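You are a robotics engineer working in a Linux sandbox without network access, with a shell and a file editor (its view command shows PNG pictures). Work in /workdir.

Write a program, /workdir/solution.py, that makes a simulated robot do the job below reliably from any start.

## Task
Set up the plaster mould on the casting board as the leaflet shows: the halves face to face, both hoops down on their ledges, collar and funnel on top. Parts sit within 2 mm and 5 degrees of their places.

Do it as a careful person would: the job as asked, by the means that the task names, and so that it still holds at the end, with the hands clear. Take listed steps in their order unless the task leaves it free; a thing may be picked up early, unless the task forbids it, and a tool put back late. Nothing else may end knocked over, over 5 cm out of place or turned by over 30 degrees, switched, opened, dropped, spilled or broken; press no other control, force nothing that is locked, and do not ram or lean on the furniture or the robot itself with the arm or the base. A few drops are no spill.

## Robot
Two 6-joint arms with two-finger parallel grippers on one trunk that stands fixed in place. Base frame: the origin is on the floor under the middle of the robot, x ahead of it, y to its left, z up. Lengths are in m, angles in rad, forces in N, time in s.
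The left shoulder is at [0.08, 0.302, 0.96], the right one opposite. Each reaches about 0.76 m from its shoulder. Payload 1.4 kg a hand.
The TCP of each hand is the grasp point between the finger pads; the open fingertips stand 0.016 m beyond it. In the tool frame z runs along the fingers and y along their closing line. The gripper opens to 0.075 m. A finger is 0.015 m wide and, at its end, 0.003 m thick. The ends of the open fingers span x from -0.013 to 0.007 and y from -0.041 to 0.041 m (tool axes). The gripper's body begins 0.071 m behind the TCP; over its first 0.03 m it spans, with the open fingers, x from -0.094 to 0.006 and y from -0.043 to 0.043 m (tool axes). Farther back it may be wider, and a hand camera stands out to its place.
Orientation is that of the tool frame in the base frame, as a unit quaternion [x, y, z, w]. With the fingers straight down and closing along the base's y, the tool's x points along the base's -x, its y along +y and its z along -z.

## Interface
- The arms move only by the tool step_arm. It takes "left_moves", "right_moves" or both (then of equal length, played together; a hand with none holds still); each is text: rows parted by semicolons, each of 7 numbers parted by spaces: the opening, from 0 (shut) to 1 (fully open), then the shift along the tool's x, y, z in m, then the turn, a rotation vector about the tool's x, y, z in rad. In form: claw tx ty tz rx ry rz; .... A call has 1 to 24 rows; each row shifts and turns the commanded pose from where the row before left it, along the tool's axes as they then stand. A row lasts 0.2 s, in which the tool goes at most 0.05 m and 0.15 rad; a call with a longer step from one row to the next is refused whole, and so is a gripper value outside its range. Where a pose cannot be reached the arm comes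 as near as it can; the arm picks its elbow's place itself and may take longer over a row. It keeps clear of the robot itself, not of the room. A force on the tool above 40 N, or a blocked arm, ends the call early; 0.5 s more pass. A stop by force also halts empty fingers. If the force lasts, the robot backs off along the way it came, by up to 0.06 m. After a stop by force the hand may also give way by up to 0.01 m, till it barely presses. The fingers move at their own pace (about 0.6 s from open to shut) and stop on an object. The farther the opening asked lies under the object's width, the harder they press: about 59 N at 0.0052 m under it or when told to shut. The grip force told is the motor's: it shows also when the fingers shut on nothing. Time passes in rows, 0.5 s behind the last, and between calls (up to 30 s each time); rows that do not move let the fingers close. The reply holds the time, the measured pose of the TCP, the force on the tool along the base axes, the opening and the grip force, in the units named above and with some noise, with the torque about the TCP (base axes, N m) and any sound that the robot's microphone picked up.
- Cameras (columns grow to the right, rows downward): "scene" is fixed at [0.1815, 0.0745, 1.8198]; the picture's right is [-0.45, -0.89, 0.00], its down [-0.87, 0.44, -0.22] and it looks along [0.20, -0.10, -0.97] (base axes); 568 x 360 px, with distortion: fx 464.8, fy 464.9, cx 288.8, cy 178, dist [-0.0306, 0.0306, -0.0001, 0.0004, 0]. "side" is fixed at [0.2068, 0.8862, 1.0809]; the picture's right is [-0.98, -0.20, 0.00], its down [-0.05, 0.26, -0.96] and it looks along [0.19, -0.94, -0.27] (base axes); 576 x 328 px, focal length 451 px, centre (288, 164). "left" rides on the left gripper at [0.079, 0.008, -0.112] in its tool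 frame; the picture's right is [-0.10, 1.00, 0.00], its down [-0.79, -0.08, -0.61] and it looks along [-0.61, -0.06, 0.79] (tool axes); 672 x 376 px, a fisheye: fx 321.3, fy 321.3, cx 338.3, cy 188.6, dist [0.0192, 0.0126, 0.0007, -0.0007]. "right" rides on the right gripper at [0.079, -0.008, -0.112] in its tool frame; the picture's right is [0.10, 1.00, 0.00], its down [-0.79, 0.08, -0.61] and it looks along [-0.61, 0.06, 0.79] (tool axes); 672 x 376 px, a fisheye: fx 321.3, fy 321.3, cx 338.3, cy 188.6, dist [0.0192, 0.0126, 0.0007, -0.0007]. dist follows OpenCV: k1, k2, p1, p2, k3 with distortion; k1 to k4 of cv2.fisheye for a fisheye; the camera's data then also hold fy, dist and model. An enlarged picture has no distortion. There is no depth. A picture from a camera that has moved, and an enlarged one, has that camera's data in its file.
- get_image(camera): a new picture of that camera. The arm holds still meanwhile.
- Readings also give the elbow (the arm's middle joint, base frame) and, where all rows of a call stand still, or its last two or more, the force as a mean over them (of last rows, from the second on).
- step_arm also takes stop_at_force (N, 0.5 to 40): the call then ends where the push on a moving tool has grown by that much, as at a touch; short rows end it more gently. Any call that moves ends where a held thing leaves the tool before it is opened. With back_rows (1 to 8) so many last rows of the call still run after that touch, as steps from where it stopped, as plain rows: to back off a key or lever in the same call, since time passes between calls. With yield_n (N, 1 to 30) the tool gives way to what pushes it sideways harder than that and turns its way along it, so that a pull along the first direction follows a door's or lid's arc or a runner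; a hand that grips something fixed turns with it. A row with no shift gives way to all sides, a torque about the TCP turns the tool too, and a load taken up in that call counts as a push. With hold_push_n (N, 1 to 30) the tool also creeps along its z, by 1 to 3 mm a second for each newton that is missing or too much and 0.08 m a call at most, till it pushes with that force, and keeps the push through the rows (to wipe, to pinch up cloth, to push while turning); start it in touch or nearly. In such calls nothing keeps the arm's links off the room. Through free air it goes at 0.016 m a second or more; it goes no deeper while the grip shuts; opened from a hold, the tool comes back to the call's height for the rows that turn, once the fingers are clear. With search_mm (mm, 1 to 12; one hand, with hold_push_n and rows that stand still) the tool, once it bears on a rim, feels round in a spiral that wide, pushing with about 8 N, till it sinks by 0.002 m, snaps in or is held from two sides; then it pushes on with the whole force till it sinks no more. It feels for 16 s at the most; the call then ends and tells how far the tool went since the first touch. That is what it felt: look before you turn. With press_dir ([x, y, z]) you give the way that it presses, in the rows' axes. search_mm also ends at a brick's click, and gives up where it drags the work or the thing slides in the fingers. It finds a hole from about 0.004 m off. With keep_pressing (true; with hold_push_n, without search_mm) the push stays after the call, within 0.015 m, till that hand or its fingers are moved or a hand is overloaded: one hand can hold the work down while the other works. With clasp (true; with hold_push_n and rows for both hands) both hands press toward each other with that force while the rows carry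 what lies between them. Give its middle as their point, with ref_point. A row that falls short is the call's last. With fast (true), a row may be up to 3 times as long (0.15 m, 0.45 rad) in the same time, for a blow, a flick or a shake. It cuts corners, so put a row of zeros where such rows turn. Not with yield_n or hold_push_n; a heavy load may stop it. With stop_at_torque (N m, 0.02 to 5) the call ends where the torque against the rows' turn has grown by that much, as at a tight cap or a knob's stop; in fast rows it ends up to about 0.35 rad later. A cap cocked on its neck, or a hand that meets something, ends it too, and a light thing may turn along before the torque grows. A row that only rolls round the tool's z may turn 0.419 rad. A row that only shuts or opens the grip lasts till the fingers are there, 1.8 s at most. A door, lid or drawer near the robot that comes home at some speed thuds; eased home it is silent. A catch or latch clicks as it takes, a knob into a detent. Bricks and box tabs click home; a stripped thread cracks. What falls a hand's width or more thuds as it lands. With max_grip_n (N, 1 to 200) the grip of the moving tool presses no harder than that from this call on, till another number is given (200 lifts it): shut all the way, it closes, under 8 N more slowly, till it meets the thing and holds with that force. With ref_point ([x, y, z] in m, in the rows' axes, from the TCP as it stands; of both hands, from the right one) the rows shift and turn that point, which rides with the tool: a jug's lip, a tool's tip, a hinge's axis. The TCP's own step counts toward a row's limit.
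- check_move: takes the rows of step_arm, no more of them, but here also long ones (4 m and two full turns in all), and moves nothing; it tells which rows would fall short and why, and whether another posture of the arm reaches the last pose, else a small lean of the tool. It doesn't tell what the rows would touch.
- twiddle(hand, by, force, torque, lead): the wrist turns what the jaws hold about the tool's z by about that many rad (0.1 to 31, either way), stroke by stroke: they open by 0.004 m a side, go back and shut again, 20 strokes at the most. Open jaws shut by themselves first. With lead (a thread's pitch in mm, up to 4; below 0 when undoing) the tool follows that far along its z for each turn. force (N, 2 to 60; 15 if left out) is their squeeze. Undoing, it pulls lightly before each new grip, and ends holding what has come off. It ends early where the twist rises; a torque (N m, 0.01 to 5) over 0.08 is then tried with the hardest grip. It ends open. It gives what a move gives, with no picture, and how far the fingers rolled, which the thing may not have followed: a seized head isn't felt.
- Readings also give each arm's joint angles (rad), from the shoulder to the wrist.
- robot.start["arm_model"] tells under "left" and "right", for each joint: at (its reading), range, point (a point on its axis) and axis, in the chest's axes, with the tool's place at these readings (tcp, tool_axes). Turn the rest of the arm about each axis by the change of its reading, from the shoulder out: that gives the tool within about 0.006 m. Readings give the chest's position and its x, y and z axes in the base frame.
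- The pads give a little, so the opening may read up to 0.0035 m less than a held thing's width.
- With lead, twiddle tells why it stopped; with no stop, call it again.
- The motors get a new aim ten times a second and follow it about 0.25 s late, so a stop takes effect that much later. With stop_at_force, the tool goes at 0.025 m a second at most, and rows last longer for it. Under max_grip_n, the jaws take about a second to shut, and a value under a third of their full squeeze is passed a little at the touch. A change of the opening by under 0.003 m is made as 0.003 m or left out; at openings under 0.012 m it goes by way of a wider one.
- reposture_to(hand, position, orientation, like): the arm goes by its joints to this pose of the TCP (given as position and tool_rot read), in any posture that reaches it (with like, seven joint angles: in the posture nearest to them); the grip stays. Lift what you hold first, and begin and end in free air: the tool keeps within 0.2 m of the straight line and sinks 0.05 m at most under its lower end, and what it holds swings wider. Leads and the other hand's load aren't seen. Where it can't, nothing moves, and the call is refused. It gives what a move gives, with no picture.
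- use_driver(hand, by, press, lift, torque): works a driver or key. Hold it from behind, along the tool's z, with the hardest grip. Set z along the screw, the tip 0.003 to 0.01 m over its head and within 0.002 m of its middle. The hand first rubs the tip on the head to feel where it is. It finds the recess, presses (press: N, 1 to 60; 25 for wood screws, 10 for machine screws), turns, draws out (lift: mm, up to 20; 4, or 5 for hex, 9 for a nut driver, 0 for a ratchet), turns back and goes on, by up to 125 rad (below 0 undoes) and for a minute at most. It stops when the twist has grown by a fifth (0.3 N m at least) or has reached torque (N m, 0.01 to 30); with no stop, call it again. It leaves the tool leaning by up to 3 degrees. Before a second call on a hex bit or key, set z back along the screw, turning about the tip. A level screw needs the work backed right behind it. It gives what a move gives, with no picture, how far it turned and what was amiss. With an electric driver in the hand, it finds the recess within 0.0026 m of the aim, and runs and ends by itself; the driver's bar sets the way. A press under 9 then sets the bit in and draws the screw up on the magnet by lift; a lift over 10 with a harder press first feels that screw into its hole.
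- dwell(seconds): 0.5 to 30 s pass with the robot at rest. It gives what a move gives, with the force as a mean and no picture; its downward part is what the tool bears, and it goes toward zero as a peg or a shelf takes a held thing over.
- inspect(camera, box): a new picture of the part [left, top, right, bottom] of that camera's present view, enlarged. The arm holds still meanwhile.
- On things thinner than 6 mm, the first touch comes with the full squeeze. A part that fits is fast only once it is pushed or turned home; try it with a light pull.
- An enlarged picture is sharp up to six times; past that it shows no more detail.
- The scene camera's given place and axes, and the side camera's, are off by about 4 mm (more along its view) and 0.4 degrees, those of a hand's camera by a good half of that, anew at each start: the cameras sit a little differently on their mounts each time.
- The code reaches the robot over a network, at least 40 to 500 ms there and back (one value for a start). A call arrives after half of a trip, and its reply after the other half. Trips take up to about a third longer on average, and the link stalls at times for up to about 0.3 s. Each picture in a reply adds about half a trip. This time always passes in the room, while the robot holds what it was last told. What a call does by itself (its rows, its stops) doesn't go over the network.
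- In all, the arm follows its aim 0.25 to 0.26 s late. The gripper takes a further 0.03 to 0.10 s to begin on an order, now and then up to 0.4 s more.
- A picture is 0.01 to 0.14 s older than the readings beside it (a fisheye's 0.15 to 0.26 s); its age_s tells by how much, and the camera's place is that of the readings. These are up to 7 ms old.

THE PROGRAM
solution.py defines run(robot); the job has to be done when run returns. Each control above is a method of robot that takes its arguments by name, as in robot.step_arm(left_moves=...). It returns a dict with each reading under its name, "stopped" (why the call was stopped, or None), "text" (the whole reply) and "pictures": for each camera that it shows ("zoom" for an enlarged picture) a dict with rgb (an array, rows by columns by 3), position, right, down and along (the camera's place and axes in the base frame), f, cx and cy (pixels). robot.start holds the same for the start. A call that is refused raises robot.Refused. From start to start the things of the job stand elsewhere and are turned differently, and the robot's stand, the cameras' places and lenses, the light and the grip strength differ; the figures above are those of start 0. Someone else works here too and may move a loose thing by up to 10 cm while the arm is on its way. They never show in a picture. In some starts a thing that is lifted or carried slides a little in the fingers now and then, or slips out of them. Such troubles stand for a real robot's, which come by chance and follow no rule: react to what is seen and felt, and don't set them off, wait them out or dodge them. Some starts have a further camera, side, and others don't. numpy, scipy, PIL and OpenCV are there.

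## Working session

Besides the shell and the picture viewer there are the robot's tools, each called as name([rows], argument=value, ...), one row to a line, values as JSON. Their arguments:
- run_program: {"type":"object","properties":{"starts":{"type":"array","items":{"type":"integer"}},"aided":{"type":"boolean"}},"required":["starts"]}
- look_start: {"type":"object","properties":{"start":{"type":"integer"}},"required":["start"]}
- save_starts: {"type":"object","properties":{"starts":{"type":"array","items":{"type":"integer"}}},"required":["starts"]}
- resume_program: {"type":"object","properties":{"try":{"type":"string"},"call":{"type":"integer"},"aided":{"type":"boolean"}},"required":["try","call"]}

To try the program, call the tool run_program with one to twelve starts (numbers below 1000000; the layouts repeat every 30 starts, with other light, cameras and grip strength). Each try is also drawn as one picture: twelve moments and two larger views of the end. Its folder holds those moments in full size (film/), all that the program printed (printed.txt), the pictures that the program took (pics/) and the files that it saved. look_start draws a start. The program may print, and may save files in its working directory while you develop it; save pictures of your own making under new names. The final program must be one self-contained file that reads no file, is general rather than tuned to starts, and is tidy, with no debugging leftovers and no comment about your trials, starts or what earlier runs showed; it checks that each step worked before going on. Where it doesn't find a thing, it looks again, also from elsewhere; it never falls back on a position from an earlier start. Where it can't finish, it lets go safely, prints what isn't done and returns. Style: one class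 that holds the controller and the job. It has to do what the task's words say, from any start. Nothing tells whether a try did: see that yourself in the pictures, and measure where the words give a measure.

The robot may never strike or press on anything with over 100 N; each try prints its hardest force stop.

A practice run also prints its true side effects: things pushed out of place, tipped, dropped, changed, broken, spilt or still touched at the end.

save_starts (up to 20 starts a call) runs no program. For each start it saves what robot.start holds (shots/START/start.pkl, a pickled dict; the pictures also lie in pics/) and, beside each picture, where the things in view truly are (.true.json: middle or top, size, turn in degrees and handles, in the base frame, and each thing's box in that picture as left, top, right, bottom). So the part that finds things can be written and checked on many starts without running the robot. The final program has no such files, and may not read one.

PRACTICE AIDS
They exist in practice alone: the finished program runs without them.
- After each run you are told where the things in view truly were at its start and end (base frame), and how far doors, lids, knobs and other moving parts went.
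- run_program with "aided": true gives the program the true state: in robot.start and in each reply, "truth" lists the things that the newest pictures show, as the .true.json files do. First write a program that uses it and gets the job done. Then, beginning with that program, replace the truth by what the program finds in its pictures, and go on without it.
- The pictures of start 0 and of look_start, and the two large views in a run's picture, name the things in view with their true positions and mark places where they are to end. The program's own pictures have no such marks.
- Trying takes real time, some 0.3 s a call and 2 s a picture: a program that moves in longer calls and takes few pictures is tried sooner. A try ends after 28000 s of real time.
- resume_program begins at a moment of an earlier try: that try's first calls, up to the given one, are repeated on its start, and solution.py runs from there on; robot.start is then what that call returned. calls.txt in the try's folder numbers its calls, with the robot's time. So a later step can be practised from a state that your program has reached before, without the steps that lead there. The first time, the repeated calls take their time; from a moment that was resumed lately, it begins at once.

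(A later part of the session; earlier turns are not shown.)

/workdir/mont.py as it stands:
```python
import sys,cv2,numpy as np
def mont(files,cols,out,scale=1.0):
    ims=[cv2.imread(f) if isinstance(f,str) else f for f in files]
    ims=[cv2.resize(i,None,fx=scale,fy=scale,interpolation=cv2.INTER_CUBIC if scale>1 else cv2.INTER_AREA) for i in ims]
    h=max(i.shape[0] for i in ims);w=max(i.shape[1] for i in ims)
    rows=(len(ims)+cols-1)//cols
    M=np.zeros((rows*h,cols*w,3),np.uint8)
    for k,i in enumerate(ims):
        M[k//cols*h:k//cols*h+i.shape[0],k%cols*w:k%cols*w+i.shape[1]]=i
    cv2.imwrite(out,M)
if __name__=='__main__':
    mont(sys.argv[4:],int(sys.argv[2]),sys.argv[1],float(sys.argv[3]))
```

run_program(starts=[0])

```text
start 0: the program crashed; ended at 5 s after 8 calls; force stops 0; side effects: none; picture: runs/005_start0/film.png
truly, at the start (base frame, m): casting board middle [0.44, 0.13, 0.763], turned -90.0 degrees; plaster mould foot middle [0.302, 0.095, 0.763], turned -19.0 degrees; plaster mould half middle [0.555, 0.213, 0.793], turned 57.0 degrees; plaster mould half middle [0.556, -0.019, 0.793], turned -53.0 degrees; blue mould hoop middle [0.308, 0.292, 0.757], turned -67.0 degrees; red mould hoop middle [0.565, 0.352, 0.757], turned -82.0 degrees; plaster mould collar middle [0.427, -0.03, 0.76], turned 154.0 degrees; yellow funnel middle [0.299, -0.016, 0.781], turned -105.0 degrees; funnel holder middle [0.299, -0.016, 0.76], turned -105.0 degrees
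truly, at the end (base frame, m): casting board middle [0.44, 0.13, 0.763], turned -90.0 degrees; plaster mould foot middle [0.302, 0.095, 0.763], turned -19.0 degrees; plaster mould half middle [0.555, 0.213, 0.793], turned 57.0 degrees; plaster mould half middle [0.556, -0.019, 0.793], turned -53.0 degrees; blue mould hoop middle [0.308, 0.292, 0.757], turned -67.0 degrees; red mould hoop middle [0.565, 0.352, 0.757], turned -82.0 degrees; plaster mould collar middle [0.427, -0.03, 0.76], turned 154.0 degrees; yellow funnel middle [0.299, -0.016, 0.781], turned -105.0 degrees; funnel holder middle [0.299, -0.016, 0.76], turned -105.0 degrees
.006, 1.0, -0.004, 0.004]
left_wrist_force: [-1.4, 0.6, -1.7]
left_mean force: [-1.68, -0.18, -1.46]
left_torque: [0.0, -0.05, 0.02]
left_grip_width: 0.075
left_grip_force: 0.1
left_joint angles: [-0.082, 0.077, 0.0, 1.529, 1.527, 1.562, -0.094]
left_elbow: [0.1001, 0.3031, 1.2228]
right_position: [0.3034, -0.3893, 0.9904]
right_tool_rot: [0.001, 1.0, -0.003, -0.004]
right_wrist_force: [0.4, 0.2, -1.1]
right_mean force: [0.01, 0.15, -0.01]
right_torque: [0.01, -0.03, -0.02]
right_grip_width: 0.075
right_grip_force: 0.1
right_joint angles: [-0.297, 0.117, 0.0, 1.663, 1.37, 1.58, -0.293]
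right_elbow: [0.1082, -0.315, 1.2219]
chest position: [0.0001, 0.0002, 0.9599]
chest axes: [[1.0, 0.0, 0.0], [0.0, 1.0, 0.0], [0.0, 0.0, 1.0]] []
left hand would fall short: row 1 (row 1: joint 4 at its end (1 is at the shoulder); short by 0.246 m and 0.0 rad; no clear posture reaches the last pose from here) ['stopped', 'text', 'left hand would fall short', 'pictures']
taken ['left']
1.57 times; it has an f, cx and cy of its own {'position': array([0.2252, 0.3325, 1.1449]), 'right': array([ 0.1105,  0.9939, -0.0074]), 'down': array([ 0.7806, -0.0821,  0.6195]), 'along': array([ 0.6152, -0.0742, -0.7849]), 'f': 504.4, 'cx': 732.3, 'cy': 560.6, 'age_s': 0.182, 'rgb': (672, 672, 3)}
0.49 times; it has an f, cx and cy of its own {'position': array([0.2252, 0.3325, 1.1449]), 'right': array([ 0.1105,  0.9939, -0.0074]), 'down': array([ 0.7806, -0.0821,  0.6196]), 'along': array([ 0.6152, -0.0742, -0.7849]), 'f': 156.7, 'cx': 335.8, 'cy': 335.8, 'age_s': 0.194, 'rgb': (672, 672, 3)}
1.77 times; it has an f, cx and cy of its own {'position': array([0.2252, 0.3325, 1.1449]), 'right': array([ 0.1105,  0.9939, -0.0074]), 'down': array([ 0.7806, -0.0821,  0.6196]), 'along': array([ 0.6152, -0.0742, -0.7849]), 'f': 569.5, 'cx': 341.3, 'cy': 337.1, 'age_s': 0.185, 'rgb': (672, 672, 3)}
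Traceback (most recent call last):
  File "solution.py", line 23, in run
    r=robot.reposture_to(hand='left',position=[0.2,0.5,1.05],orientation=[0,1,0,0])
Refused: it found no way there; nothing moved
```

```bash
cd /workdir; d=$(ls -d runs/* | tail -1); grep -v '^right_\|^chest' $d/printed.txt | cut -c1-600 | head -90; cat $d/calls.txt; ls $d/pics
```

```text
['Refused', 'start']
0.22894024848937988 t: 0.9
left_position: [0.3043, 0.3225, 1.0335]
left_tool_rot: [0.007, 1.0, -0.004, 0.003]
left_wrist_force: [-1.7, -1.1, -2.5]
left_torque: [-0.04, -0.03, 0.01]
left_grip_width: 0.075
left_grip_force: 0.0
left_joint angles: [-0.08, 0.077, 0.0, 1.529, 1.527, 1.562, -0.094]
left_elbow: [0.1001, 0.3031, 1.2228]
left hand out of reach, approached as far as the arm can: row 1 (row 1: joint 4 at its end (1 is at the shoulder); short by 0.012 m and 0.0 rad)
left joints allow a turn about the tool's z of: [1.92, -2.269]
0.35803866386413574 t: 2.6
left_position: [0.3045, 0.3228, 1.0336]
left_tool_rot: [0.006, 1.0, -0.004, 0.004]
left_wrist_force: [-1.4, 0.6, -1.7]
left_mean force: [-1.68, -0.18, -1.46]
left_torque: [0.0, -0.05, 0.02]
left_grip_width: 0.075
left_grip_force: 0.1
left_joint angles: [-0.082, 0.077, 0.0, 1.529, 1.527, 1.562, -0.094]
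left_elbow: [0.1001, 0.3031, 1.2228]
left hand would fall short: row 1 (row 1: joint 4 at its end (1 is at the shoulder); short by 0.246 m and 0.0 rad; no clear posture reaches the last pose from here) ['stopped', 'text', 'left hand would fall short', 'pictures']
taken ['left']
1.57 times; it has an f, cx and cy of its own {'position': array([0.2252, 0.3325, 1.1449]), 'right': array([ 0.1105,  0.9939, -0.0074]), 'down': array([ 0.7806, -0.0821,  0.6195]), 'along': array([ 0.6152, -0.0742, -0.7849]), 'f': 504.4, 'cx': 732.3, 'cy': 560.6, 'age_s': 0.182, 'rgb': (672, 672, 3)}
0.49 times; it has an f, cx and cy of its own {'position': array([0.2252, 0.3325, 1.1449]), 'right': array([ 0.1105,  0.9939, -0.0074]), 'down': array([ 0.7806, -0.0821,  0.6196]), 'along': array([ 0.6152, -0.0742, -0.7849]), 'f': 156.7, 'cx': 335.8, 'cy': 335.8, 'age_s': 0.194, 'rgb': (672, 672, 3)}
1.77 times; it has an f, cx and cy of its own {'position': array([0.2252, 0.3325, 1.1449]), 'right': array([ 0.1105,  0.9939, -0.0074]), 'down': array([ 0.7806, -0.0821,  0.6196]), 'along': array([ 0.6152, -0.0742, -0.7849]), 'f': 569.5, 'cx': 341.3, 'cy': 337.1, 'age_s': 0.185, 'rgb': (672, 672, 3)}
Traceback (most recent call last):
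  File "solution.py", line 23, in run
    r=robot.reposture_to(hand='left',position=[0.2,0.5,1.05],orientation=[0,1,0,0])
Refused: it found no way there; nothing moved
1 0.9 s step_arm
2 2.6 s dwell
3 2.9 s check_move
4 3.1 s get_image
5 3.5 s inspect
6 4.0 s inspect
7 4.3 s inspect
000_left.json
000_left.png
000_right.json
000_right.png
000_scene.json
000_scene.png
000_side.json
000_side.png
004_left.json
004_left.png
005_zoom.json
005_zoom.png
006_zoom.json
006_zoom.png
007_zoom.json
007_zoom.png
```

```bash
cd /workdir; cat > kin.py <<'E'
import numpy as np
from scipy.spatial.transform import Rotation as Rot
SIGN={'left':1.0,'right':-1.0}
LO=np.array([-2.583,-1.536,0.035,-1.536,0.035,-2.059]);HI=np.array([3.019,2.059,3.054,1.536,3.107,2.059])
def rx(a):
    c,s=np.cos(a),np.sin(a);return np.array([[1,0,0],[0,c,-s],[0,s,c]])
def ry(a):
    c,s=np.cos(a),np.sin(a);return np.array([[c,0,s],[0,1,0],[-s,0,c]])
def rz(a):
    c,s=np.cos(a),np.sin(a);return np.array([[c,-s,0],[s,c,0],[0,0,1]])
DOWN=np.diag([-1.,1,-1])
def fk(h,q):
    s=SIGN[h];R=rz(-s*q[0]);p=np.array([0.06,0.3*s,0.96])+R@[0.02,0,0]
    R=R@ry(q[1]);p=p+R@[0,0,0.264]
    R=R@ry(q[2]-np.pi/2);p=p+R@[0.245,0,0.06]
    R=R@ry(q[3]-np.pi/2);p=p+R@[0,0,-0.074]
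    R=R@rx(s*(q[4]-np.pi/2))@rz(s*q[5]);p=p+R@[-0.044,0,-0.1663]
    T=np.eye(4);T[:3,:3]=R@DOWN;T[:3,3]=p
    return T
def ik(h,T):
    s=SIGN[h];R=T[...,:3,:3]
    w=T[...,:3,3]-0.044*R[...,:,0]-0.1663*R[...,:,2]-[0.06,0.3*s,0.96]
    a=np.arctan2(w[...,1],w[...,0]);c,n=np.cos(a),np.sin(a)
    z=R[...,:,2];zr=c*z[...,0]+n*z[...,1];zl=-n*z[...,0]+c*z[...,1]
    b=np.arcsin(np.clip(zl,-1,1));pitch=np.arctan2(-zr,-z[...,2])
    r=np.hypot(w[...,0],w[...,1])-0.02+0.074*np.sin(pitch);u=w[...,2]+0.074*np.cos(pitch)
    L1,L2=0.264,np.hypot(0.245,0.06);d=np.hypot(r,u)
    ce=(d*d-L1*L1-L2*L2)/(2*L1*L2);e=np.arccos(np.clip(ce,-1,1))
    q2=np.arctan2(r,u)-np.arctan2(L2*np.sin(e),L1+L2*np.cos(e))
    q3=e+np.arctan2(0.06,0.245);q4=pitch+np.pi-q2-q3
    x=-R[...,:,0];xr=c*x[...,0]+n*x[...,1];xl=-n*x[...,0]+c*x[...,1]
    x1=np.cos(pitch)*xr-np.sin(pitch)*x[...,2];z1=np.sin(pitch)*xr+np.cos(pitch)*x[...,2]
    roll=np.arctan2(np.cos(b)*xl+np.sin(b)*z1,x1)
    q=np.stack([-s*a,q2,q3,q4,np.pi/2+s*b,s*roll],-1)
    return q,L1+L2-d
def tool(p,yaw,lean):
    T=np.eye(4);T[:3,:3]=rz(yaw)@ry(-lean)@DOWN;T[:3,3]=p;return T
def margin(h,T):
    q,spare=ik(h,T)
    return np.minimum(np.minimum(q-LO,HI-q).min(-1)-0.08,(spare-0.008)*10)
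E
cat > /tmp/r.py <<'E'
import sys;sys.path.insert(0,'/workdir')
from kin import *
import pickle
np.set_printoptions(precision=4,suppress=True,linewidth=150)
for s in (0,1,5):
  d=pickle.load(open(f'shots/{s}/start.pkl','rb'))
  for h in SIGN:
    q=np.delete(d['arm_model'][h]['at'],2);T=fk(h,q);print(T[:3,3]-d[h+'_position'],ik(h,T)[0]-q)
q=np.array([.3,.5,1.2,.7,1.1,1.5]);print(ik('left',fk('left',q))[0]-q,ik('right',fk('right',q))[0]-q)
L=pickle.load(open('layouts.pkl','rb'))
ZP={'foot':(.768,.79),'half':(.815,.855),'blue':(.768,.83),'red':(.768,.865),'collar':(.768,.885),'funnel':(.80,.915)}
for s in range(30):
    b=[t for t in L[s] if t['name']=='casting board'][0];by=np.radians(b['yaw']);out=[]
    for t in L[s]:
        k=[k for k in ZP if k in t['name'] and 'holder' not in t['name']]
        if not k: continue
        k=k[0];best={}
        for h in SIGN:
            for lean in sorted(range(-60,61,5),key=abs):
                ys=np.radians(t['yaw'])+(np.array([0,np.pi]) if k!='funnel' else np.arange(24)*np.pi/12)
                yb=by+(np.array([0,np.pi]) if k!='funnel' else np.arange(24)*np.pi/12)
                pk=any(min(margin(h,tool([*t['centre'][:2],ZP[k][0]+dz],y,np.radians(lean))) for dz in (0,.04))>0 for y in ys)
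                pl=any(min(margin(h,tool([*b['centre'][:2],ZP[k][1]+dz],y,np.radians(lean))) for dz in (0,.06 if k=='blue' else .025))>0 for y in yb)
                if pk and pl: best[h]=lean;break
        out.append('%s %s'%(k[:4],'/'.join('%3s'%best.get(h,'-') for h in SIGN)))
    print('%2d'%s,' | '.join(out))
E
python3 /tmp/r.py
```

```text
[ 0.0001 -0.0001 -0.    ] [ 0. -0.  0. -0.  0.  0.]
[-0.0001  0.0001  0.    ] [-0.  0. -0.  0.  0. -0.]
[0.0001 0.0001 0.    ] [ 0. -0.  0.  0.  0.  0.]
[-0.     -0.0001 -0.    ] [ 0. -0.  0. -0.  0. -0.]
[ 0.0002 -0.0003  0.0002] [-0. -0.  0. -0.  0. -0.]
[-0.0001 -0.0002  0.0002] [ 0. -0.  0. -0.  0.  0.]
[ 0. -0.  0. -0.  0.  0.] [ 0. -0.  0. -0.  0.  0.]
 0 foot   0/ 30 | half   0/  - | half  35/  - | blue   0/ 55 | red   0/  - | coll   5/ 40 | funn   0/ 35
 1 foot   5/  - | half  10/  - | half  55/  - | blue  10/  - | red  10/  - | coll   -/  - | funn -15/ 30
 2 foot   0/ 50 | half  25/  - | half  35/  - | blue   5/  - | red   -/  - | coll  15/ 60 | funn   0/ 50
 3 foot  30/ 20 | half   -/ 10 | half   -/ 25 | blue  40/  - | red  40/ 55 | coll   -/ 10 | funn  35/ -5
 4 foot  30/ 25 | half  35/ 30 | half  60/ 30 | blue  35/ 60 | red  35/  - | coll  40/ 35 | funn -35/ 35
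 5 foot   -/ 30 | half   -/ 35 | half   -/  - | blue   -/  - | red   -/  - | coll   -/ 35 | funn  45/ 40
 6 foot   -/  - | half  10/ 30 | half  60/  - | blue  10/ 35 | red  10/  - | coll  40/ 35 | funn  -5/ 30
 7 foot   0/  - | half   -/  - | half  35/ 15 | blue  10/  - | red  10/  - | coll  50/ 20 | funn -20/-20
 8 foot   5/  - | half  35/ 55 | half   -/ 40 | blue  15/  - | red   -/  - | coll  30/ 45 | funn -10/ 35
 9 foot   0/ 45 | half  40/  - | half  50/  0 | blue   0/  - | red  10/  - | coll   -/  5 | funn   0/  0
10 foot   0/ 25 | half   -/ 20 | half   0/ 20 | blue   -/ 45 | red   -/ 55 | coll   -/ 25 | funn -10/-25
11 foot   0/  0 | half  35/ 20 | half  40/  0 | blue  10/  - | red  10/ 35 | coll  40/  5 | funn -10/  0
12 foot   0/  - | half   -/  - | half   -/  - | blue   5/  - | red   5/  - | coll  25/  - | funn  -5/ 40
13 foot   0/  - | half   -/  - | half   -/  - | blue -15/  - | red   -/  - | coll -20/  - | funn -15/ 60
14 foot   0/  - | half   -/ 15 | half   -/ 15 | blue   0/ 15 | red   0/ 50 | coll  35/ 20 | funn -20/-15
15 foot -15/ 25 | half  60/  5 | half -25/  5 | blue -25/ 30 | red  45/  - | coll  50/  5 | funn  30/  0
16 foot   5/ 25 | half  55/ 20 | half   -/ 20 | blue  10/ 60 | red  20/  - | coll   -/ 20 | funn -15/-15
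17 foot   0/ 30 | half  40/  5 | half  30/  5 | blue   0/ 40 | red   0/  - | coll   0/ 10 | funn   0/  0
18 foot  35/  - | half  40/  - | half  40/  - | blue   -/  - | red  40/  - | coll  45/  - | funn  35/  -
19 foot   0/  - | half   -/ 40 | half   -/ 15 | blue   0/  - | red   0/ 60 | coll  55/  5 | funn   0/  0
20 foot   0/  - | half  25/ 40 | half   0/ 40 | blue   5/  - | red   0/ 40 | coll -40/ 40 | funn   0/ 35
21 foot   5/ 50 | half  50/ 45 | half  10/ 45 | blue  10/  - | red  10/  - | coll  25/ 50 | funn -10/-35
22 foot  45/  - | half  45/  - | half   -/  - | blue  45/  - | red  50/  - | coll   -/  - | funn  45/  -
23 foot   0/ 10 | half  10/  0 | half   -/  0 | blue  10/ 25 | red  10/ 50 | coll  50/  5 | funn  -5/  0
24 foot  20/ 15 | half  30/ 10 | half   -/ 10 | blue  30/ 10 | red  30/  - | coll  55/ 10 | funn -25/-10
25 foot   0/ 45 | half   -/ 10 | half  45/  0 | blue   0/ 15 | red  30/ 15 | coll   -/  0 | funn  35/  0
26 foot  15/ 40 | half  50/  - | half  20/ 40 | blue  20/  - | red   -/  - | coll  45/ 45 | funn -15/ 40
27 foot   0/  - | half  40/  5 | half   -/ 15 | blue  10/ 10 | red  10/ 40 | coll  10/ 10 | funn  -5/ -5
28 foot  40/ 15 | half   -/  0 | half   -/ 25 | blue  45/ 60 | red  45/ 50 | coll   -/-10 | funn  40/-15
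29 foot   0/  - | half  50/  5 | half  55/  5 | blue   0/ 55 | red   0/ 55 | coll  35/ 10 | funn  -5/ -5
```

```bash
cd /workdir; cat > explib.py <<'E'
import pickle,time,cv2
def pose_of(r,h):
    T=np.eye(4);T[:3,:3]=Rot.from_quat(r[h+'_tool_rot']).as_matrix();T[:3,3]=r[h+'_position'];return T
class X:
    def __init__(s,robot):
        s.robot=robot;s.r=robot.start;s.cmd={h:pose_of(s.r,h) for h in SIGN};s.grip={h:1.0 for h in SIGN};s.log=[]
    def rows(s,h,Ts,**kw):
        out=[]
        for T in Ts:
            D=np.linalg.inv(s.cmd[h])@T;s.cmd[h]=T
            out.append('%.4f '%s.grip[h]+' '.join('%.6f'%v for v in [*D[:3,3],*Rot.from_matrix(D[:3,:3]).as_rotvec()]))
        for i in range(0,len(out),24):
            s.r=s.robot.step_arm(**{h+'_moves':';'.join(out[i:i+24])},**kw)
            for l in s.r['text'].split('\n'):
                if not l.startswith(('t:',h+'_',h+' joints allow')): print('   >>',l)
        s.log.append((h,s.cmd[h].copy(),{k:v for k,v in s.r.items() if k!='pictures'}))
        return s.r
    def line(s,h,T,step=0.03,still=0,**kw):
        A=s.cmd[h];rv=Rot.from_matrix(A[:3,:3].T@T[:3,:3]).as_rotvec()
        n=int(max(1,np.ceil(np.linalg.norm(T[:3,3]-A[:3,3])/step),np.ceil(np.linalg.norm(rv)/0.12)));Ts=[]
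        for k in range(1,n+1):
            M=np.eye(4);M[:3,:3]=A[:3,:3]@Rot.from_rotvec(rv*k/n).as_matrix();M[:3,3]=A[:3,3]+(T[:3,3]-A[:3,3])*k/n;Ts.append(M)
        return s.rows(h,Ts+[T]*still,**kw)
    def joint(s,h,q,still=0):
        q0=ik(h,s.cmd[h])[0];n=int(np.ceil(max(np.abs(q-q0).max(),1e-3)/0.06))
        return s.rows(h,[fk(h,q0+(q-q0)*k/n) for k in range(1,n+1)]+[fk(h,q)]*still)
    def err(s,h):
        T=pose_of(s.r,h);qc=ik(h,s.cmd[h])[0];qr=np.delete(s.r[h+'_joint angles'],2)
        return 'dp %s dq %s dq2 %s F %s'%(np.round((T[:3,3]-s.cmd[h][:3,3])*1e3,1),np.round((qr-qc)*1e3),np.round((ik(h,T)[0]-qr)*1e3,1),s.r[h+'_wrist_force'])
    def shot(s,cam,box,name):
        r=s.robot.inspect(camera=cam,box=box) if box else s.robot.get_image(camera=cam)
        p=r['pictures']['zoom' if box else cam]
        pickle.dump((p,s.cmd.copy(),{k:v for k,v in s.r.items() if k!='pictures'}),open(name+'.pkl','wb'));cv2.imwrite(name+'.png',p['rgb'][:,:,::-1])
E
cat kin.py explib.py > solution.py; cat >> solution.py <<'E'
def run(robot):
    np.set_printoptions(suppress=True,linewidth=200)
    x=X(robot);h='left'
    P=np.array([0.45,0.2,0.92])
    x.line(h,tool(P,0,0.1));print('arrive',x.err(h))
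    x.r=robot.dwell(seconds=3);print('dwell',x.err(h))
    for ax in range(3):
        for d in [1,1,1,1,1,-1,-1,-1,-1,-1]:
            P[ax]+=d*0.002;x.line(h,tool(P,0,0.1));print(ax,d,np.round(np.array(x.r[h+'_position'])*1e3-[450,200,920],1),x.err(h))
    for P,y,l in (([0.6,0.1,0.9],-0.4,0.6),([0.3,0.3,0.88],1.2,0),([0.45,0.0,0.9],-1.5,0.3)):
        x.line(h,tool(P,y,l));print('arrive',x.err(h))
        x.r=robot.dwell(seconds=2);print('dwell',x.err(h))
    print(x.r['text'])
E
```

```text
(no output)
```

run_program(starts=[0])

```text
start 0: the program ran to its end; ended at 55 s after 38 calls; force stops 0; side effects: none; picture: runs/006_start0/film.png
truly, at the start (base frame, m): casting board middle [0.44, 0.13, 0.763], turned -90.0 degrees; plaster mould foot middle [0.302, 0.095, 0.763], turned -19.0 degrees; plaster mould half middle [0.555, 0.213, 0.793], turned 57.0 degrees; plaster mould half middle [0.556, -0.019, 0.793], turned -53.0 degrees; blue mould hoop middle [0.308, 0.292, 0.757], turned -67.0 degrees; red mould hoop middle [0.565, 0.352, 0.757], turned -82.0 degrees; plaster mould collar middle [0.427, -0.03, 0.76], turned 154.0 degrees; yellow funnel middle [0.299, -0.016, 0.781], turned -105.0 degrees; funnel holder middle [0.299, -0.016, 0.76], turned -105.0 degrees
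truly, at the end (base frame, m): casting board middle [0.44, 0.13, 0.763], turned -90.0 degrees; plaster mould foot middle [0.302, 0.095, 0.763], turned -19.0 degrees; plaster mould half middle [0.555, 0.213, 0.793], turned 57.0 degrees; plaster mould half middle [0.556, -0.019, 0.793], turned -53.0 degrees; blue mould hoop middle [0.308, 0.292, 0.757], turned -67.0 degrees; red mould hoop middle [0.565, 0.352, 0.757], turned -82.0 degrees; plaster mould collar middle [0.427, -0.03, 0.76], turned 154.0 degrees; yellow funnel middle [0.299, -0.016, 0.781], turned -105.0 degrees; funnel holder middle [0.299, -0.016, 0.76], turned -105.0 degrees; plaster mould leaflet middle [0.75, 0.102, 0.883], turned -101.0 degrees
0.9599]
   >> chest axes: [[1.0, 0.0, 0.0], [0.0, 1.0, 0.0], [0.0, 0.0, 1.0]]
arrive dp [-1.4  2.6  4.7] dq [-3. -7. -6. 17.  8. 11.] dq2 [ 0.7 -0.  -1.   1.6  0.7  2. ] F [-3.1, 1.3, 0.4]
dwell dp [-1.   2.4  4.9] dq [-3. -7. -6. 15.  8.  9.] dq2 [ 0.1  1.8 -4.8  5.  -2.8 -0.1] F [-4.2, 2.2, -1.5]
   >> right_position: [0.3035, -0.3893, 0.9905]
   >> right_tool_rot: [0.002, 1.0, -0.003, -0.004]
   >> right_wrist_force: [0.0, 0.0, 0.4]
   >> right_torque: [0.01, 0.01, -0.02]
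   >> right_grip_width: 0.075
   >> right_grip_force: 0.0
   >> right_joint angles: [-0.297, 0.117, 0.0, 1.662, 1.37, 1.58, -0.293]
   >> right_elbow: [0.1082, -0.315, 1.2219]
   >> chest position: [0.0001, 0.0002, 0.9599]
   >> chest axes: [[1.0, 0.0, 0.0], [0.0, 1.0, 0.0], [0.0, 0.0, 1.0]]
arrive dp [ 3.2  1.1 -1.5] dq [  4.   9.  -5. -13.   9.  -8.] dq2 [-1.1 -0.4  0.7  0.1 -3.2 -2.6] F [3.5, 0.3, 0.0]
dwell dp [ 3.   1.2 -1.6] dq [  4.   9.  -3. -11.   9.  -8.] dq2 [-0.6 -0.4 -1.  -1.3 -1.3 -0.4] F [2.4, 0.3, 0.3]
   >> right_position: [0.3035, -0.3893, 0.9905]
   >> right_tool_rot: [0.002, 1.0, -0.003, -0.004]
   >> right_wrist_force: [-0.9, -0.1, 0.2]
   >> right_torque: [0.02, 0.0, 0.02]
   >> right_grip_width: 0.075
   >> right_grip_force: 0.0
   >> right_joint angles: [-0.297, 0.117, 0.0, 1.662, 1.37, 1.58, -0.293]
   >> right_elbow: [0.1082, -0.315, 1.2219]
   >> chest position: [0.0001, 0.0002, 0.9599]
   >> chest axes: [[1.0, 0.0, 0.0], [0.0, 1.0, 0.0], [0.0, 0.0, 1.0]]
arrive dp [1.5 2.4 4.2] dq [ -4. -14.  10.  -6.   5.   6.] dq2 [-0.5  2.5 -5.9  5.  -0.2 -1.5] F [-7.5, 5.8, -1.7]
dwell dp [1.5 2.2 4.4] dq [ -4. -14.  10.  -6.   5.   7.] dq2 [-0.3  0.1 -2.3  1.3 -0.3 -0.6] F [-5.0, 3.3, -0.7]
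t: 54.6
left_position: [0.4515, 0.0022, 0.9044]
left_tool_rot: [0.67, 0.726, -0.099, 0.114]
left_wrist_force: [-5.0, 3.3, -0.7]
left_mean force: [-4.82, 3.51, -1.35]
left_torque: [0.04, -0.08, 0.05]
left_grip_width: 0.075
left_grip_force: 0.0
left_joint angles: [0.641, 0.85, 0.0, 0.906, 1.176, 1.351, -0.826]
left_elbow: [0.2349, 0.17, 1.1341]
right_position: [0.3035, -0.3893, 0.9905]
right_tool_rot: [0.002, 1.0, -0.003, -0.004]
right_wrist_force: [0.5, -0.2, 0.3]
right_mean force: [0.0, -0.06, 0.11]
right_torque: [0.0, 0.01, 0.02]
right_grip_width: 0.075
right_grip_force: 0.1
right_joint angles: [-0.297, 0.117, 0.0, 1.662, 1.37, 1.58, -0.293]
right_elbow: [0.1082, -0.315, 1.2219]
chest position: [0.0001, 0.0002, 0.9599]
chest axes: [[1.0, 0.0, 0.0], [0.0, 1.0, 0.0], [0.0, 0.0, 1.0]]
```

```bash
cd /workdir; d=$(ls -d runs/* | tail -1); head -42 $d/printed.txt | cut -c1-200
```

```text
   >> right_position: [0.3034, -0.3894, 0.9904]
   >> right_tool_rot: [0.002, 1.0, -0.003, -0.004]
   >> right_wrist_force: [0.1, -0.5, -1.2]
   >> right_torque: [0.0, 0.0, 0.01]
   >> right_grip_width: 0.075
   >> right_grip_force: 0.1
   >> right_joint angles: [-0.297, 0.117, 0.0, 1.663, 1.37, 1.58, -0.293]
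   >> right_elbow: [0.1082, -0.315, 1.2219]
   >> chest position: [0.0001, 0.0002, 0.9599]
   >> chest axes: [[1.0, 0.0, 0.0], [0.0, 1.0, 0.0], [0.0, 0.0, 1.0]]
arrive dp [-4.4  1.7  1.6] dq [ -3. -11.  12.   8.  -9. -11.] dq2 [-1.   1.4 -2.4  1.4 -0.3 -0.6] F [-2.5, 0.4, -1.0]
dwell dp [-3.3  1.4  1.5] dq [ -3. -11.  10.   4.  -7.  -9.] dq2 [-1.3 -0.4  2.4 -1.8 -2.8 -0.9] F [-3.4, 0.7, -0.4]
   >> right_position: [0.3034, -0.3893, 0.9904]
   >> right_tool_rot: [0.002, 1.0, -0.003, -0.004]
   >> right_wrist_force: [0.0, 0.6, -0.1]
   >> right_torque: [-0.02, 0.0, 0.01]
   >> right_grip_width: 0.075
   >> right_grip_force: 0.0
   >> right_joint angles: [-0.297, 0.117, 0.0, 1.663, 1.37, 1.58, -0.293]
   >> right_elbow: [0.1082, -0.315, 1.2219]
   >> chest position: [0.0001, 0.0002, 0.9599]
   >> chest axes: [[1.0, 0.0, 0.0], [0.0, 1.0, 0.0], [0.0, 0.0, 1.0]]
0 1 [-1.   0.8  1.8] dp [-3.   0.8  1.8] dq [ -2. -14.  16.  -1.  -7.  -8.] dq2 [-0.8 -0.2 -1.  -0.5 -1.8 -0.5] F [-3.7, 1.4, -1.3]
   >> right_position: [0.3034, -0.3893, 0.9904]
   >> right_tool_rot: [0.001, 1.0, -0.003, -0.004]
   >> right_wrist_force: [-0.4, 0.1, -1.2]
   >> right_torque: [-0.01, -0.01, -0.01]
   >> right_grip_width: 0.075
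   >> right_grip_force: 0.0
   >> right_joint angles: [-0.297, 0.117, 0.0, 1.663, 1.37, 1.58, -0.293]
   >> right_elbow: [0.1082, -0.315, 1.2219]
   >> chest position: [0.0001, 0.0002, 0.9599]
   >> chest axes: [[1.0, 0.0, 0.0], [0.0, 1.0, 0.0], [0.0, 0.0, 1.0]]
0 1 [ 3.  -0.2  2.3] dp [-1.  -0.2  2.3] dq [ -3. -12.  10.  -6.  -7.  -7.] dq2 [ 2.1 -0.4  0.8  0.2  0.   0.2] F [-6.4, 1.4, -1.9]
   >> right_position: [0.3034, -0.3893, 0.9904]
   >> right_tool_rot: [0.002, 1.0, -0.003, -0.004]
   >> right_wrist_force: [0.2, -0.4, 0.1]
   >> right_torque: [0.03, 0.02, -0.02]
   >> right_grip_width: 0.075
   >> right_grip_force: 0.1
   >> right_joint angles: [-0.297, 0.117, 0.0, 1.663, 1.37, 1.58, -0.293]
   >> right_elbow: [0.1082, -0.315, 1.2219]
```

```bash
cd /workdir; d=$(ls -d runs/* | tail -1); grep -v '>>' $d/printed.txt | head -32| sed 's/dq2.*F/F/' | cut -c1-200; sed -i "s/if not l.startswith(('t:',h+'_',h+' joints allow'))/if not l.startswith(('t:','left_','right_','chest',h+' joints allow'))/" explib.py
```

```text
arrive dp [-4.4  1.7  1.6] dq [ -3. -11.  12.   8.  -9. -11.] F [-2.5, 0.4, -1.0]
dwell dp [-3.3  1.4  1.5] dq [ -3. -11.  10.   4.  -7.  -9.] F [-3.4, 0.7, -0.4]
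0 1 [-1.   0.8  1.8] dp [-3.   0.8  1.8] dq [ -2. -14.  16.  -1.  -7.  -8.] F [-3.7, 1.4, -1.3]
0 1 [ 3.  -0.2  2.3] dp [-1.  -0.2  2.3] dq [ -3. -12.  10.  -6.  -7.  -7.] F [-6.4, 1.4, -1.9]
0 1 [ 4.7 -0.3  1.7] dp [-1.3 -0.3  1.7] dq [ -2. -14.  17. -10.  -7.  -6.] F [-4.6, 1.6, -1.0]
0 1 [ 7.  -1.   1.9] dp [-1.  -1.   1.9] dq [  1. -14.  15. -10.  -7.  -5.] F [-7.5, 1.9, -2.9]
0 1 [ 8.7 -0.6  2.9] dp [-1.3 -0.6  2.9] dq [  0. -16.  14.  -9.  -7.  -4.] F [-6.5, 1.8, -2.1]
0 -1 [ 8.7 -1.   3. ] dp [ 0.7 -1.   3. ] dq [-1. -7. -1. -3. -7. -5.] F [-1.5, 0.7, 0.3]
0 -1 [ 7.4 -0.8  1.9] dp [ 1.4 -0.8  1.9] dq [-2.  2. -8.  2. -7. -6.] F [2.9, -0.2, 1.1]
0 -1 [ 3.7  0.  -1.8] dp [-0.3  0.  -1.8] dq [-3.  9. -7.  7. -7. -7.] F [4.9, -1.2, 1.8]
0 -1 [ 1.1  0.  -4.3] dp [-0.9  0.  -4.3] dq [-2. 17. -9.  8. -7. -6.] F [4.1, -2.1, 0.4]
0 -1 [-0.7  0.1 -5.2] dp [-0.7  0.1 -5.2] dq [-3. 17. -7.  6. -7. -7.] F [5.2, -2.0, 0.5]
1 1 [-1.2  1.  -4.9] dp [-1.2 -1.  -4.9] dq [-1. 16. -5.  6. -7. -3.] F [4.3, -0.9, -0.1]
1 1 [-1.4  2.4 -4.7] dp [-1.4 -1.6 -4.7] dq [ 1. 16. -4.  7. -6.  2.] F [4.1, -0.9, 0.8]
1 1 [-1.3  2.8 -5.4] dp [-1.3 -3.2 -5.4] dq [ 5. 18. -4.  5. -6.  4.] F [4.8, -2.1, 1.3]
1 1 [-1.3  5.2 -5. ] dp [-1.3 -2.8 -5. ] dq [ 5. 17. -3.  4. -5.  7.] F [4.5, -1.1, 1.2]
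1 1 [-2.   7.  -4.6] dp [-2.  -3.  -4.6] dq [ 6. 13. -1.  4. -5.  9.] F [4.9, -1.2, 1.2]
1 -1 [-2.1  6.8 -4.6] dp [-2.1 -1.2 -4.6] dq [ 1. 13.  2.  4. -5.  4.] F [3.0, -0.7, 0.6]
1 -1 [-2.2  5.3 -4.8] dp [-2.2 -0.7 -4.8] dq [ 0. 11.  5.  3. -6.  1.] F [2.0, -0.6, -1.5]
1 -1 [-2.3  4.8 -4.7] dp [-2.3  0.8 -4.7] dq [-3.  9.  6.  2. -6. -3.] F [-0.9, 0.3, -0.8]
1 -1 [-2.7  3.4 -4.7] dp [-2.7  1.4 -4.7] dq [-4.  7.  9.  1. -7. -7.] F [1.9, 0.2, -0.7]
1 -1 [-2.4  1.1 -4.1] dp [-2.4  1.1 -4.1] dq [-3.  5. 10. -1. -7. -7.] F [-1.2, 0.6, -1.5]
2 1 [-1.3  0.9 -2.5] dp [-1.3  0.9 -4.5] dq [-3.  5. 11. -6. -7. -7.] F [-1.6, -0.1, -0.4]
2 1 [-1.4  0.3 -1.1] dp [-1.4  0.3 -5.1] dq [-3.  6. 13. -9. -7. -7.] F [-3.0, 1.7, -2.4]
2 1 [-1.4  0.7  0.4] dp [-1.4  0.7 -5.6] dq [ -3.   6.  15. -10.  -7.  -7.] F [-1.9, 0.4, -2.3]
2 1 [-0.8  0.7  3.6] dp [-0.8  0.7 -4.4] dq [-3.  4.  9. -7. -7. -7.] F [-2.8, 0.6, -2.9]
2 1 [-0.6  0.4  4.9] dp [-0.6  0.4 -5.1] dq [-3.  5. 13. -9. -7. -7.] F [-0.1, 0.1, -1.7]
2 -1 [-0.5  0.3  4.7] dp [-0.5  0.3 -3.3] dq [-3.  6.  5. -4. -7. -7.] F [0.2, -0.9, -0.6]
2 -1 [-0.4  0.2  4.5] dp [-0.4  0.2 -1.5] dq [-3.  6. -3.  4. -7. -7.] F [3.0, -0.2, 2.1]
2 -1 [-0.2  0.3  4.5] dp [-0.2  0.3  0.5] dq [ -3.   6. -10.  10.  -7.  -7.] F [2.4, 1.0, 0.7]
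2 -1 [-0.8  0.1  2.1] dp [-0.8  0.1  0.1] dq [-3.  5. -6. 10. -7. -7.] F [0.6, 0.8, 0.9]
2 -1 [-0.2  0.2  0.8] dp [-0.2  0.2  0.8] dq [-3.  5. -9.  8. -7. -7.] F [3.1, -0.6, 0.6]
```

```bash
cd /workdir; cat kin.py explib.py > solution.py; cat >> solution.py <<'E'
def run(robot):
    np.set_printoptions(suppress=True,linewidth=200)
    x=X(robot);h='left'
    k=0
    # (point, yaw, lean, distance behind the TCP along the view)
    for name,P,y,l,d in [('board',[.44,.13,.77],-1.57,0,.10),('board',[.44,.13,.77],-0.7,0.2,.13),('board',[.44,.13,.77],0.2,-0.2,.11),
                         ('foot',[.302,.095,.77],-0.3,-0.2,.08),('foot',[.302,.095,.77],-1.4,0.1,.08),
                         ('half',[.555,.213,.80],-0.3,0.3,.11),('half',[.555,.213,.80],0.9,0.15,.11),('half',[.555,.213,.80],-1.2,0.15,.11),
                         ('halfb',[.556,-.019,.80],-0.7,0.35,.11),
                         ('blue',[.308,.292,.757],-1.17,0,.06),('blue',[.308,.292,.757],0.4,0,.06),
                         ('red',[.565,.352,.757],0.1,0.2,.06),('red',[.565,.352,.757],-1.2,0.1,.06),
                         ('collar',[.427,-.03,.76],-0.5,0.1,.10),('collar',[.427,-.03,.76],-1.4,0.0,.10),
                         ('funnel',[.299,-.016,.785],-1.0,0.3,.09),('funnel',[.299,-.016,.785],-1.3,-0.4,.07)]:
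        T=tool([0,0,0],y,l);v=T[:3,:3]@np.array([-.61,-.06,.79]);T[:3,3]=np.array(P)-d*v
        if margin(h,T)<-0.05: print('skip',name,margin(h,T));continue
        U=x.cmd[h].copy();U[2,3]=max(U[2,3],0.9);x.line(h,U)
        U=T.copy();U[2,3]=max(U[2,3],0.9);x.joint(h,ik(h,U)[0]);x.line(h,T,still=2)
        print(name,T[:3,3],x.err(h))
        x.shot(h,[188,38,488,338],'c%02d_%s'%(k,name));k+=1
        if k in (1,6): x.shot(h,None,'full%d'%k);x.shot('side',[60,0,400,300],'side%d'%k)
E
```

```text
(no output)
```

run_program(starts=[0])

```text
start 0: the program ran to its end; ended at 130 s after 71 calls; force stops 0; side effects: none; picture: runs/007_start0/film.png
truly, at the start (base frame, m): casting board middle [0.44, 0.13, 0.763], turned -90.0 degrees; plaster mould foot middle [0.302, 0.095, 0.763], turned -19.0 degrees; plaster mould half middle [0.555, 0.213, 0.793], turned 57.0 degrees; plaster mould half middle [0.556, -0.019, 0.793], turned -53.0 degrees; blue mould hoop middle [0.308, 0.292, 0.757], turned -67.0 degrees; red mould hoop middle [0.565, 0.352, 0.757], turned -82.0 degrees; plaster mould collar middle [0.427, -0.03, 0.76], turned 154.0 degrees; yellow funnel middle [0.299, -0.016, 0.781], turned -105.0 degrees; funnel holder middle [0.299, -0.016, 0.76], turned -105.0 degrees
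truly, at the end (base frame, m): casting board middle [0.44, 0.13, 0.763], turned -90.0 degrees; plaster mould foot middle [0.302, 0.095, 0.763], turned -19.0 degrees; plaster mould half middle [0.555, 0.213, 0.793], turned 57.0 degrees; plaster mould half middle [0.556, -0.019, 0.793], turned -53.0 degrees; blue mould hoop middle [0.308, 0.292, 0.757], turned -67.0 degrees; red mould hoop middle [0.565, 0.352, 0.757], turned -82.0 degrees; plaster mould collar middle [0.427, -0.03, 0.76], turned 154.0 degrees; yellow funnel middle [0.299, -0.016, 0.781], turned -105.0 degrees; brass thumb nut middle [0.63, 0.667, 0.757], turned 90.0 degrees; plaster mould leaflet middle [0.75, 0.102, 0.883], turned -101.0 degrees; funnel holder middle [0.299, -0.016, 0.76], turned -105.0 degrees
1.  -0.5 -1.   0.4] F [0.3, 0.3, 1.6]
board [0.39115741 0.12683335 0.8684985 ] dp [1.3 1.8 5.9] dq [ -1. -13.  -6.   9.  10.  -5.] dq2 [ 0.4  0.6 -0.4  0.9 -0.1  0.7] F [0.5, 0.3, 1.8]
foot [0.26972249 0.11000901 0.84163527] dp [ 0.9 -2.   4.4] dq [ -1.  -6. -12.  13.  -8.   5.] dq2 [-0.1 -0.5  0.9 -0.6  0.9  0.8] F [0.4, 0.4, 1.2]
foot [0.2974048  0.14988321 0.82801239] dp [ 0.5 -1.7  3.9] dq [  4. -13.  -3.   5.   2.   5.] dq2 [-0.7  1.1 -0.7  0.4 -1.5  1.7] F [-0.8, -0.8, 1.6]
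half [0.47117671 0.24583814 0.86318934] dp [ 1.  -1.3  6.5] dq [  3. -12.  -8.  11.  -2.  -7.] dq2 [-0.2  0.4 -1.1  1.  -0.1 -1.1] F [0.1, -0.7, 1.4]
half [0.50051604 0.15495918 0.87589691] dp [0.9 0.3 8. ] dq [ -3.  -9. -14.  14.  -4.  -8.] dq2 [ 1.1  0.5 -1.9  1.3  2.2 -0.4] F [3.1, -1.0, 1.4]
half [0.53240463 0.28933275 0.87589691] dp [ 0.3 -0.1  3.5] dq [ 1. -4. -7.  6.  4.  8.] dq2 [ 0.9  3.  -3.6  3.1  0.6  0.5] F [3.1, -0.6, 1.7]
halfb [0.48925174 0.04585051 0.85862305] dp [0.9 0.5 2.8] dq [ -4.   5. -21.  20.  -9. -10.] dq2 [-0.1 -0.4  0.6 -0.7 -0.5  0.5] F [2.3, -1.6, 0.8]
blue [0.29703515 0.32710402 0.8044    ] dp [ 2.2 -1.7  4.1] dq [ -1. -13.  -7.  12.  -9.   5.] dq2 [ 2.1  1.7 -2.1  1.3  2.   1.2] F [0.0, -0.7, 1.8]
blue [0.27288726 0.28106311 0.8044    ] dp [0.4 0.2 2.4] dq [ 2. -8. -4.  8.  0. -6.] dq2 [-1.4 -1.6  2.  -0.7  0.6  1. ] F [1.7, 0.6, 0.8]
red [0.51957948 0.35106082 0.79618386] dp [2.6 0.1 8.8] dq [  0. -16. -10.  10.   2.   3.] dq2 [ 0.3  1.1  0.7  1.  -0.8 -2. ] F [1.0, -0.1, 2.0]
   >> left hand out of reach, approached as far as the arm can: row 21 (row 21: joint 4 at its end (1 is at the shoulder); short by 0.003 m and 0.052 rad)
red [0.55344459 0.3916572  0.80050929] dp [ 0.5 -0.1 10.4] dq [  2. -38.  30. -33.  13. 122.] dq2 [-0.4  1.1 -0.3 -0.2  0.1 -0.3] F [1.6, -0.6, 1.6]
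   >> left hand out of reach, approached as far as the arm can: row 4 (row 4: joint 4 at its end (1 is at the shoulder); short by 0.008 m and 0.017 rad)
collar [0.3696901  0.0081455  0.83251549] dp [138.1 312.5   6.5] dq [ -738.    30.   -82.    65.   -99. -1154.] dq2 [ 0.   0.1 -0.1 -1.2 -2.5 -0.6] F [0.3, -0.1, 1.3]
collar [0.4225447  0.03113224 0.839     ] dp [140.9 289.6   7.5] dq [ -656.    15.   -56.    16.     0. -1064.] dq2 [-0.4  1.3 -2.5  2.7 -0.5  1.5] F [0.7, 0.4, 1.2]
funnel [0.26385363 0.04873164 0.83670037] dp [162.  352.7   3.9] dq [-1171.   272.  -423.   472.  -254. -1592.] dq2 [-0.6  0.1 -0.4  0.8 -0.4  0. ] F [-0.2, 0.2, 0.3]
skip funnel -0.17405073661469034
```

```bash
cd /workdir; d=$(ls -d runs/* | tail -1); python3 mont.py /tmp/a.png 5 0.55 $d/c*.png $d/side*.png $d/full1.png
```

```text
(no output)
```

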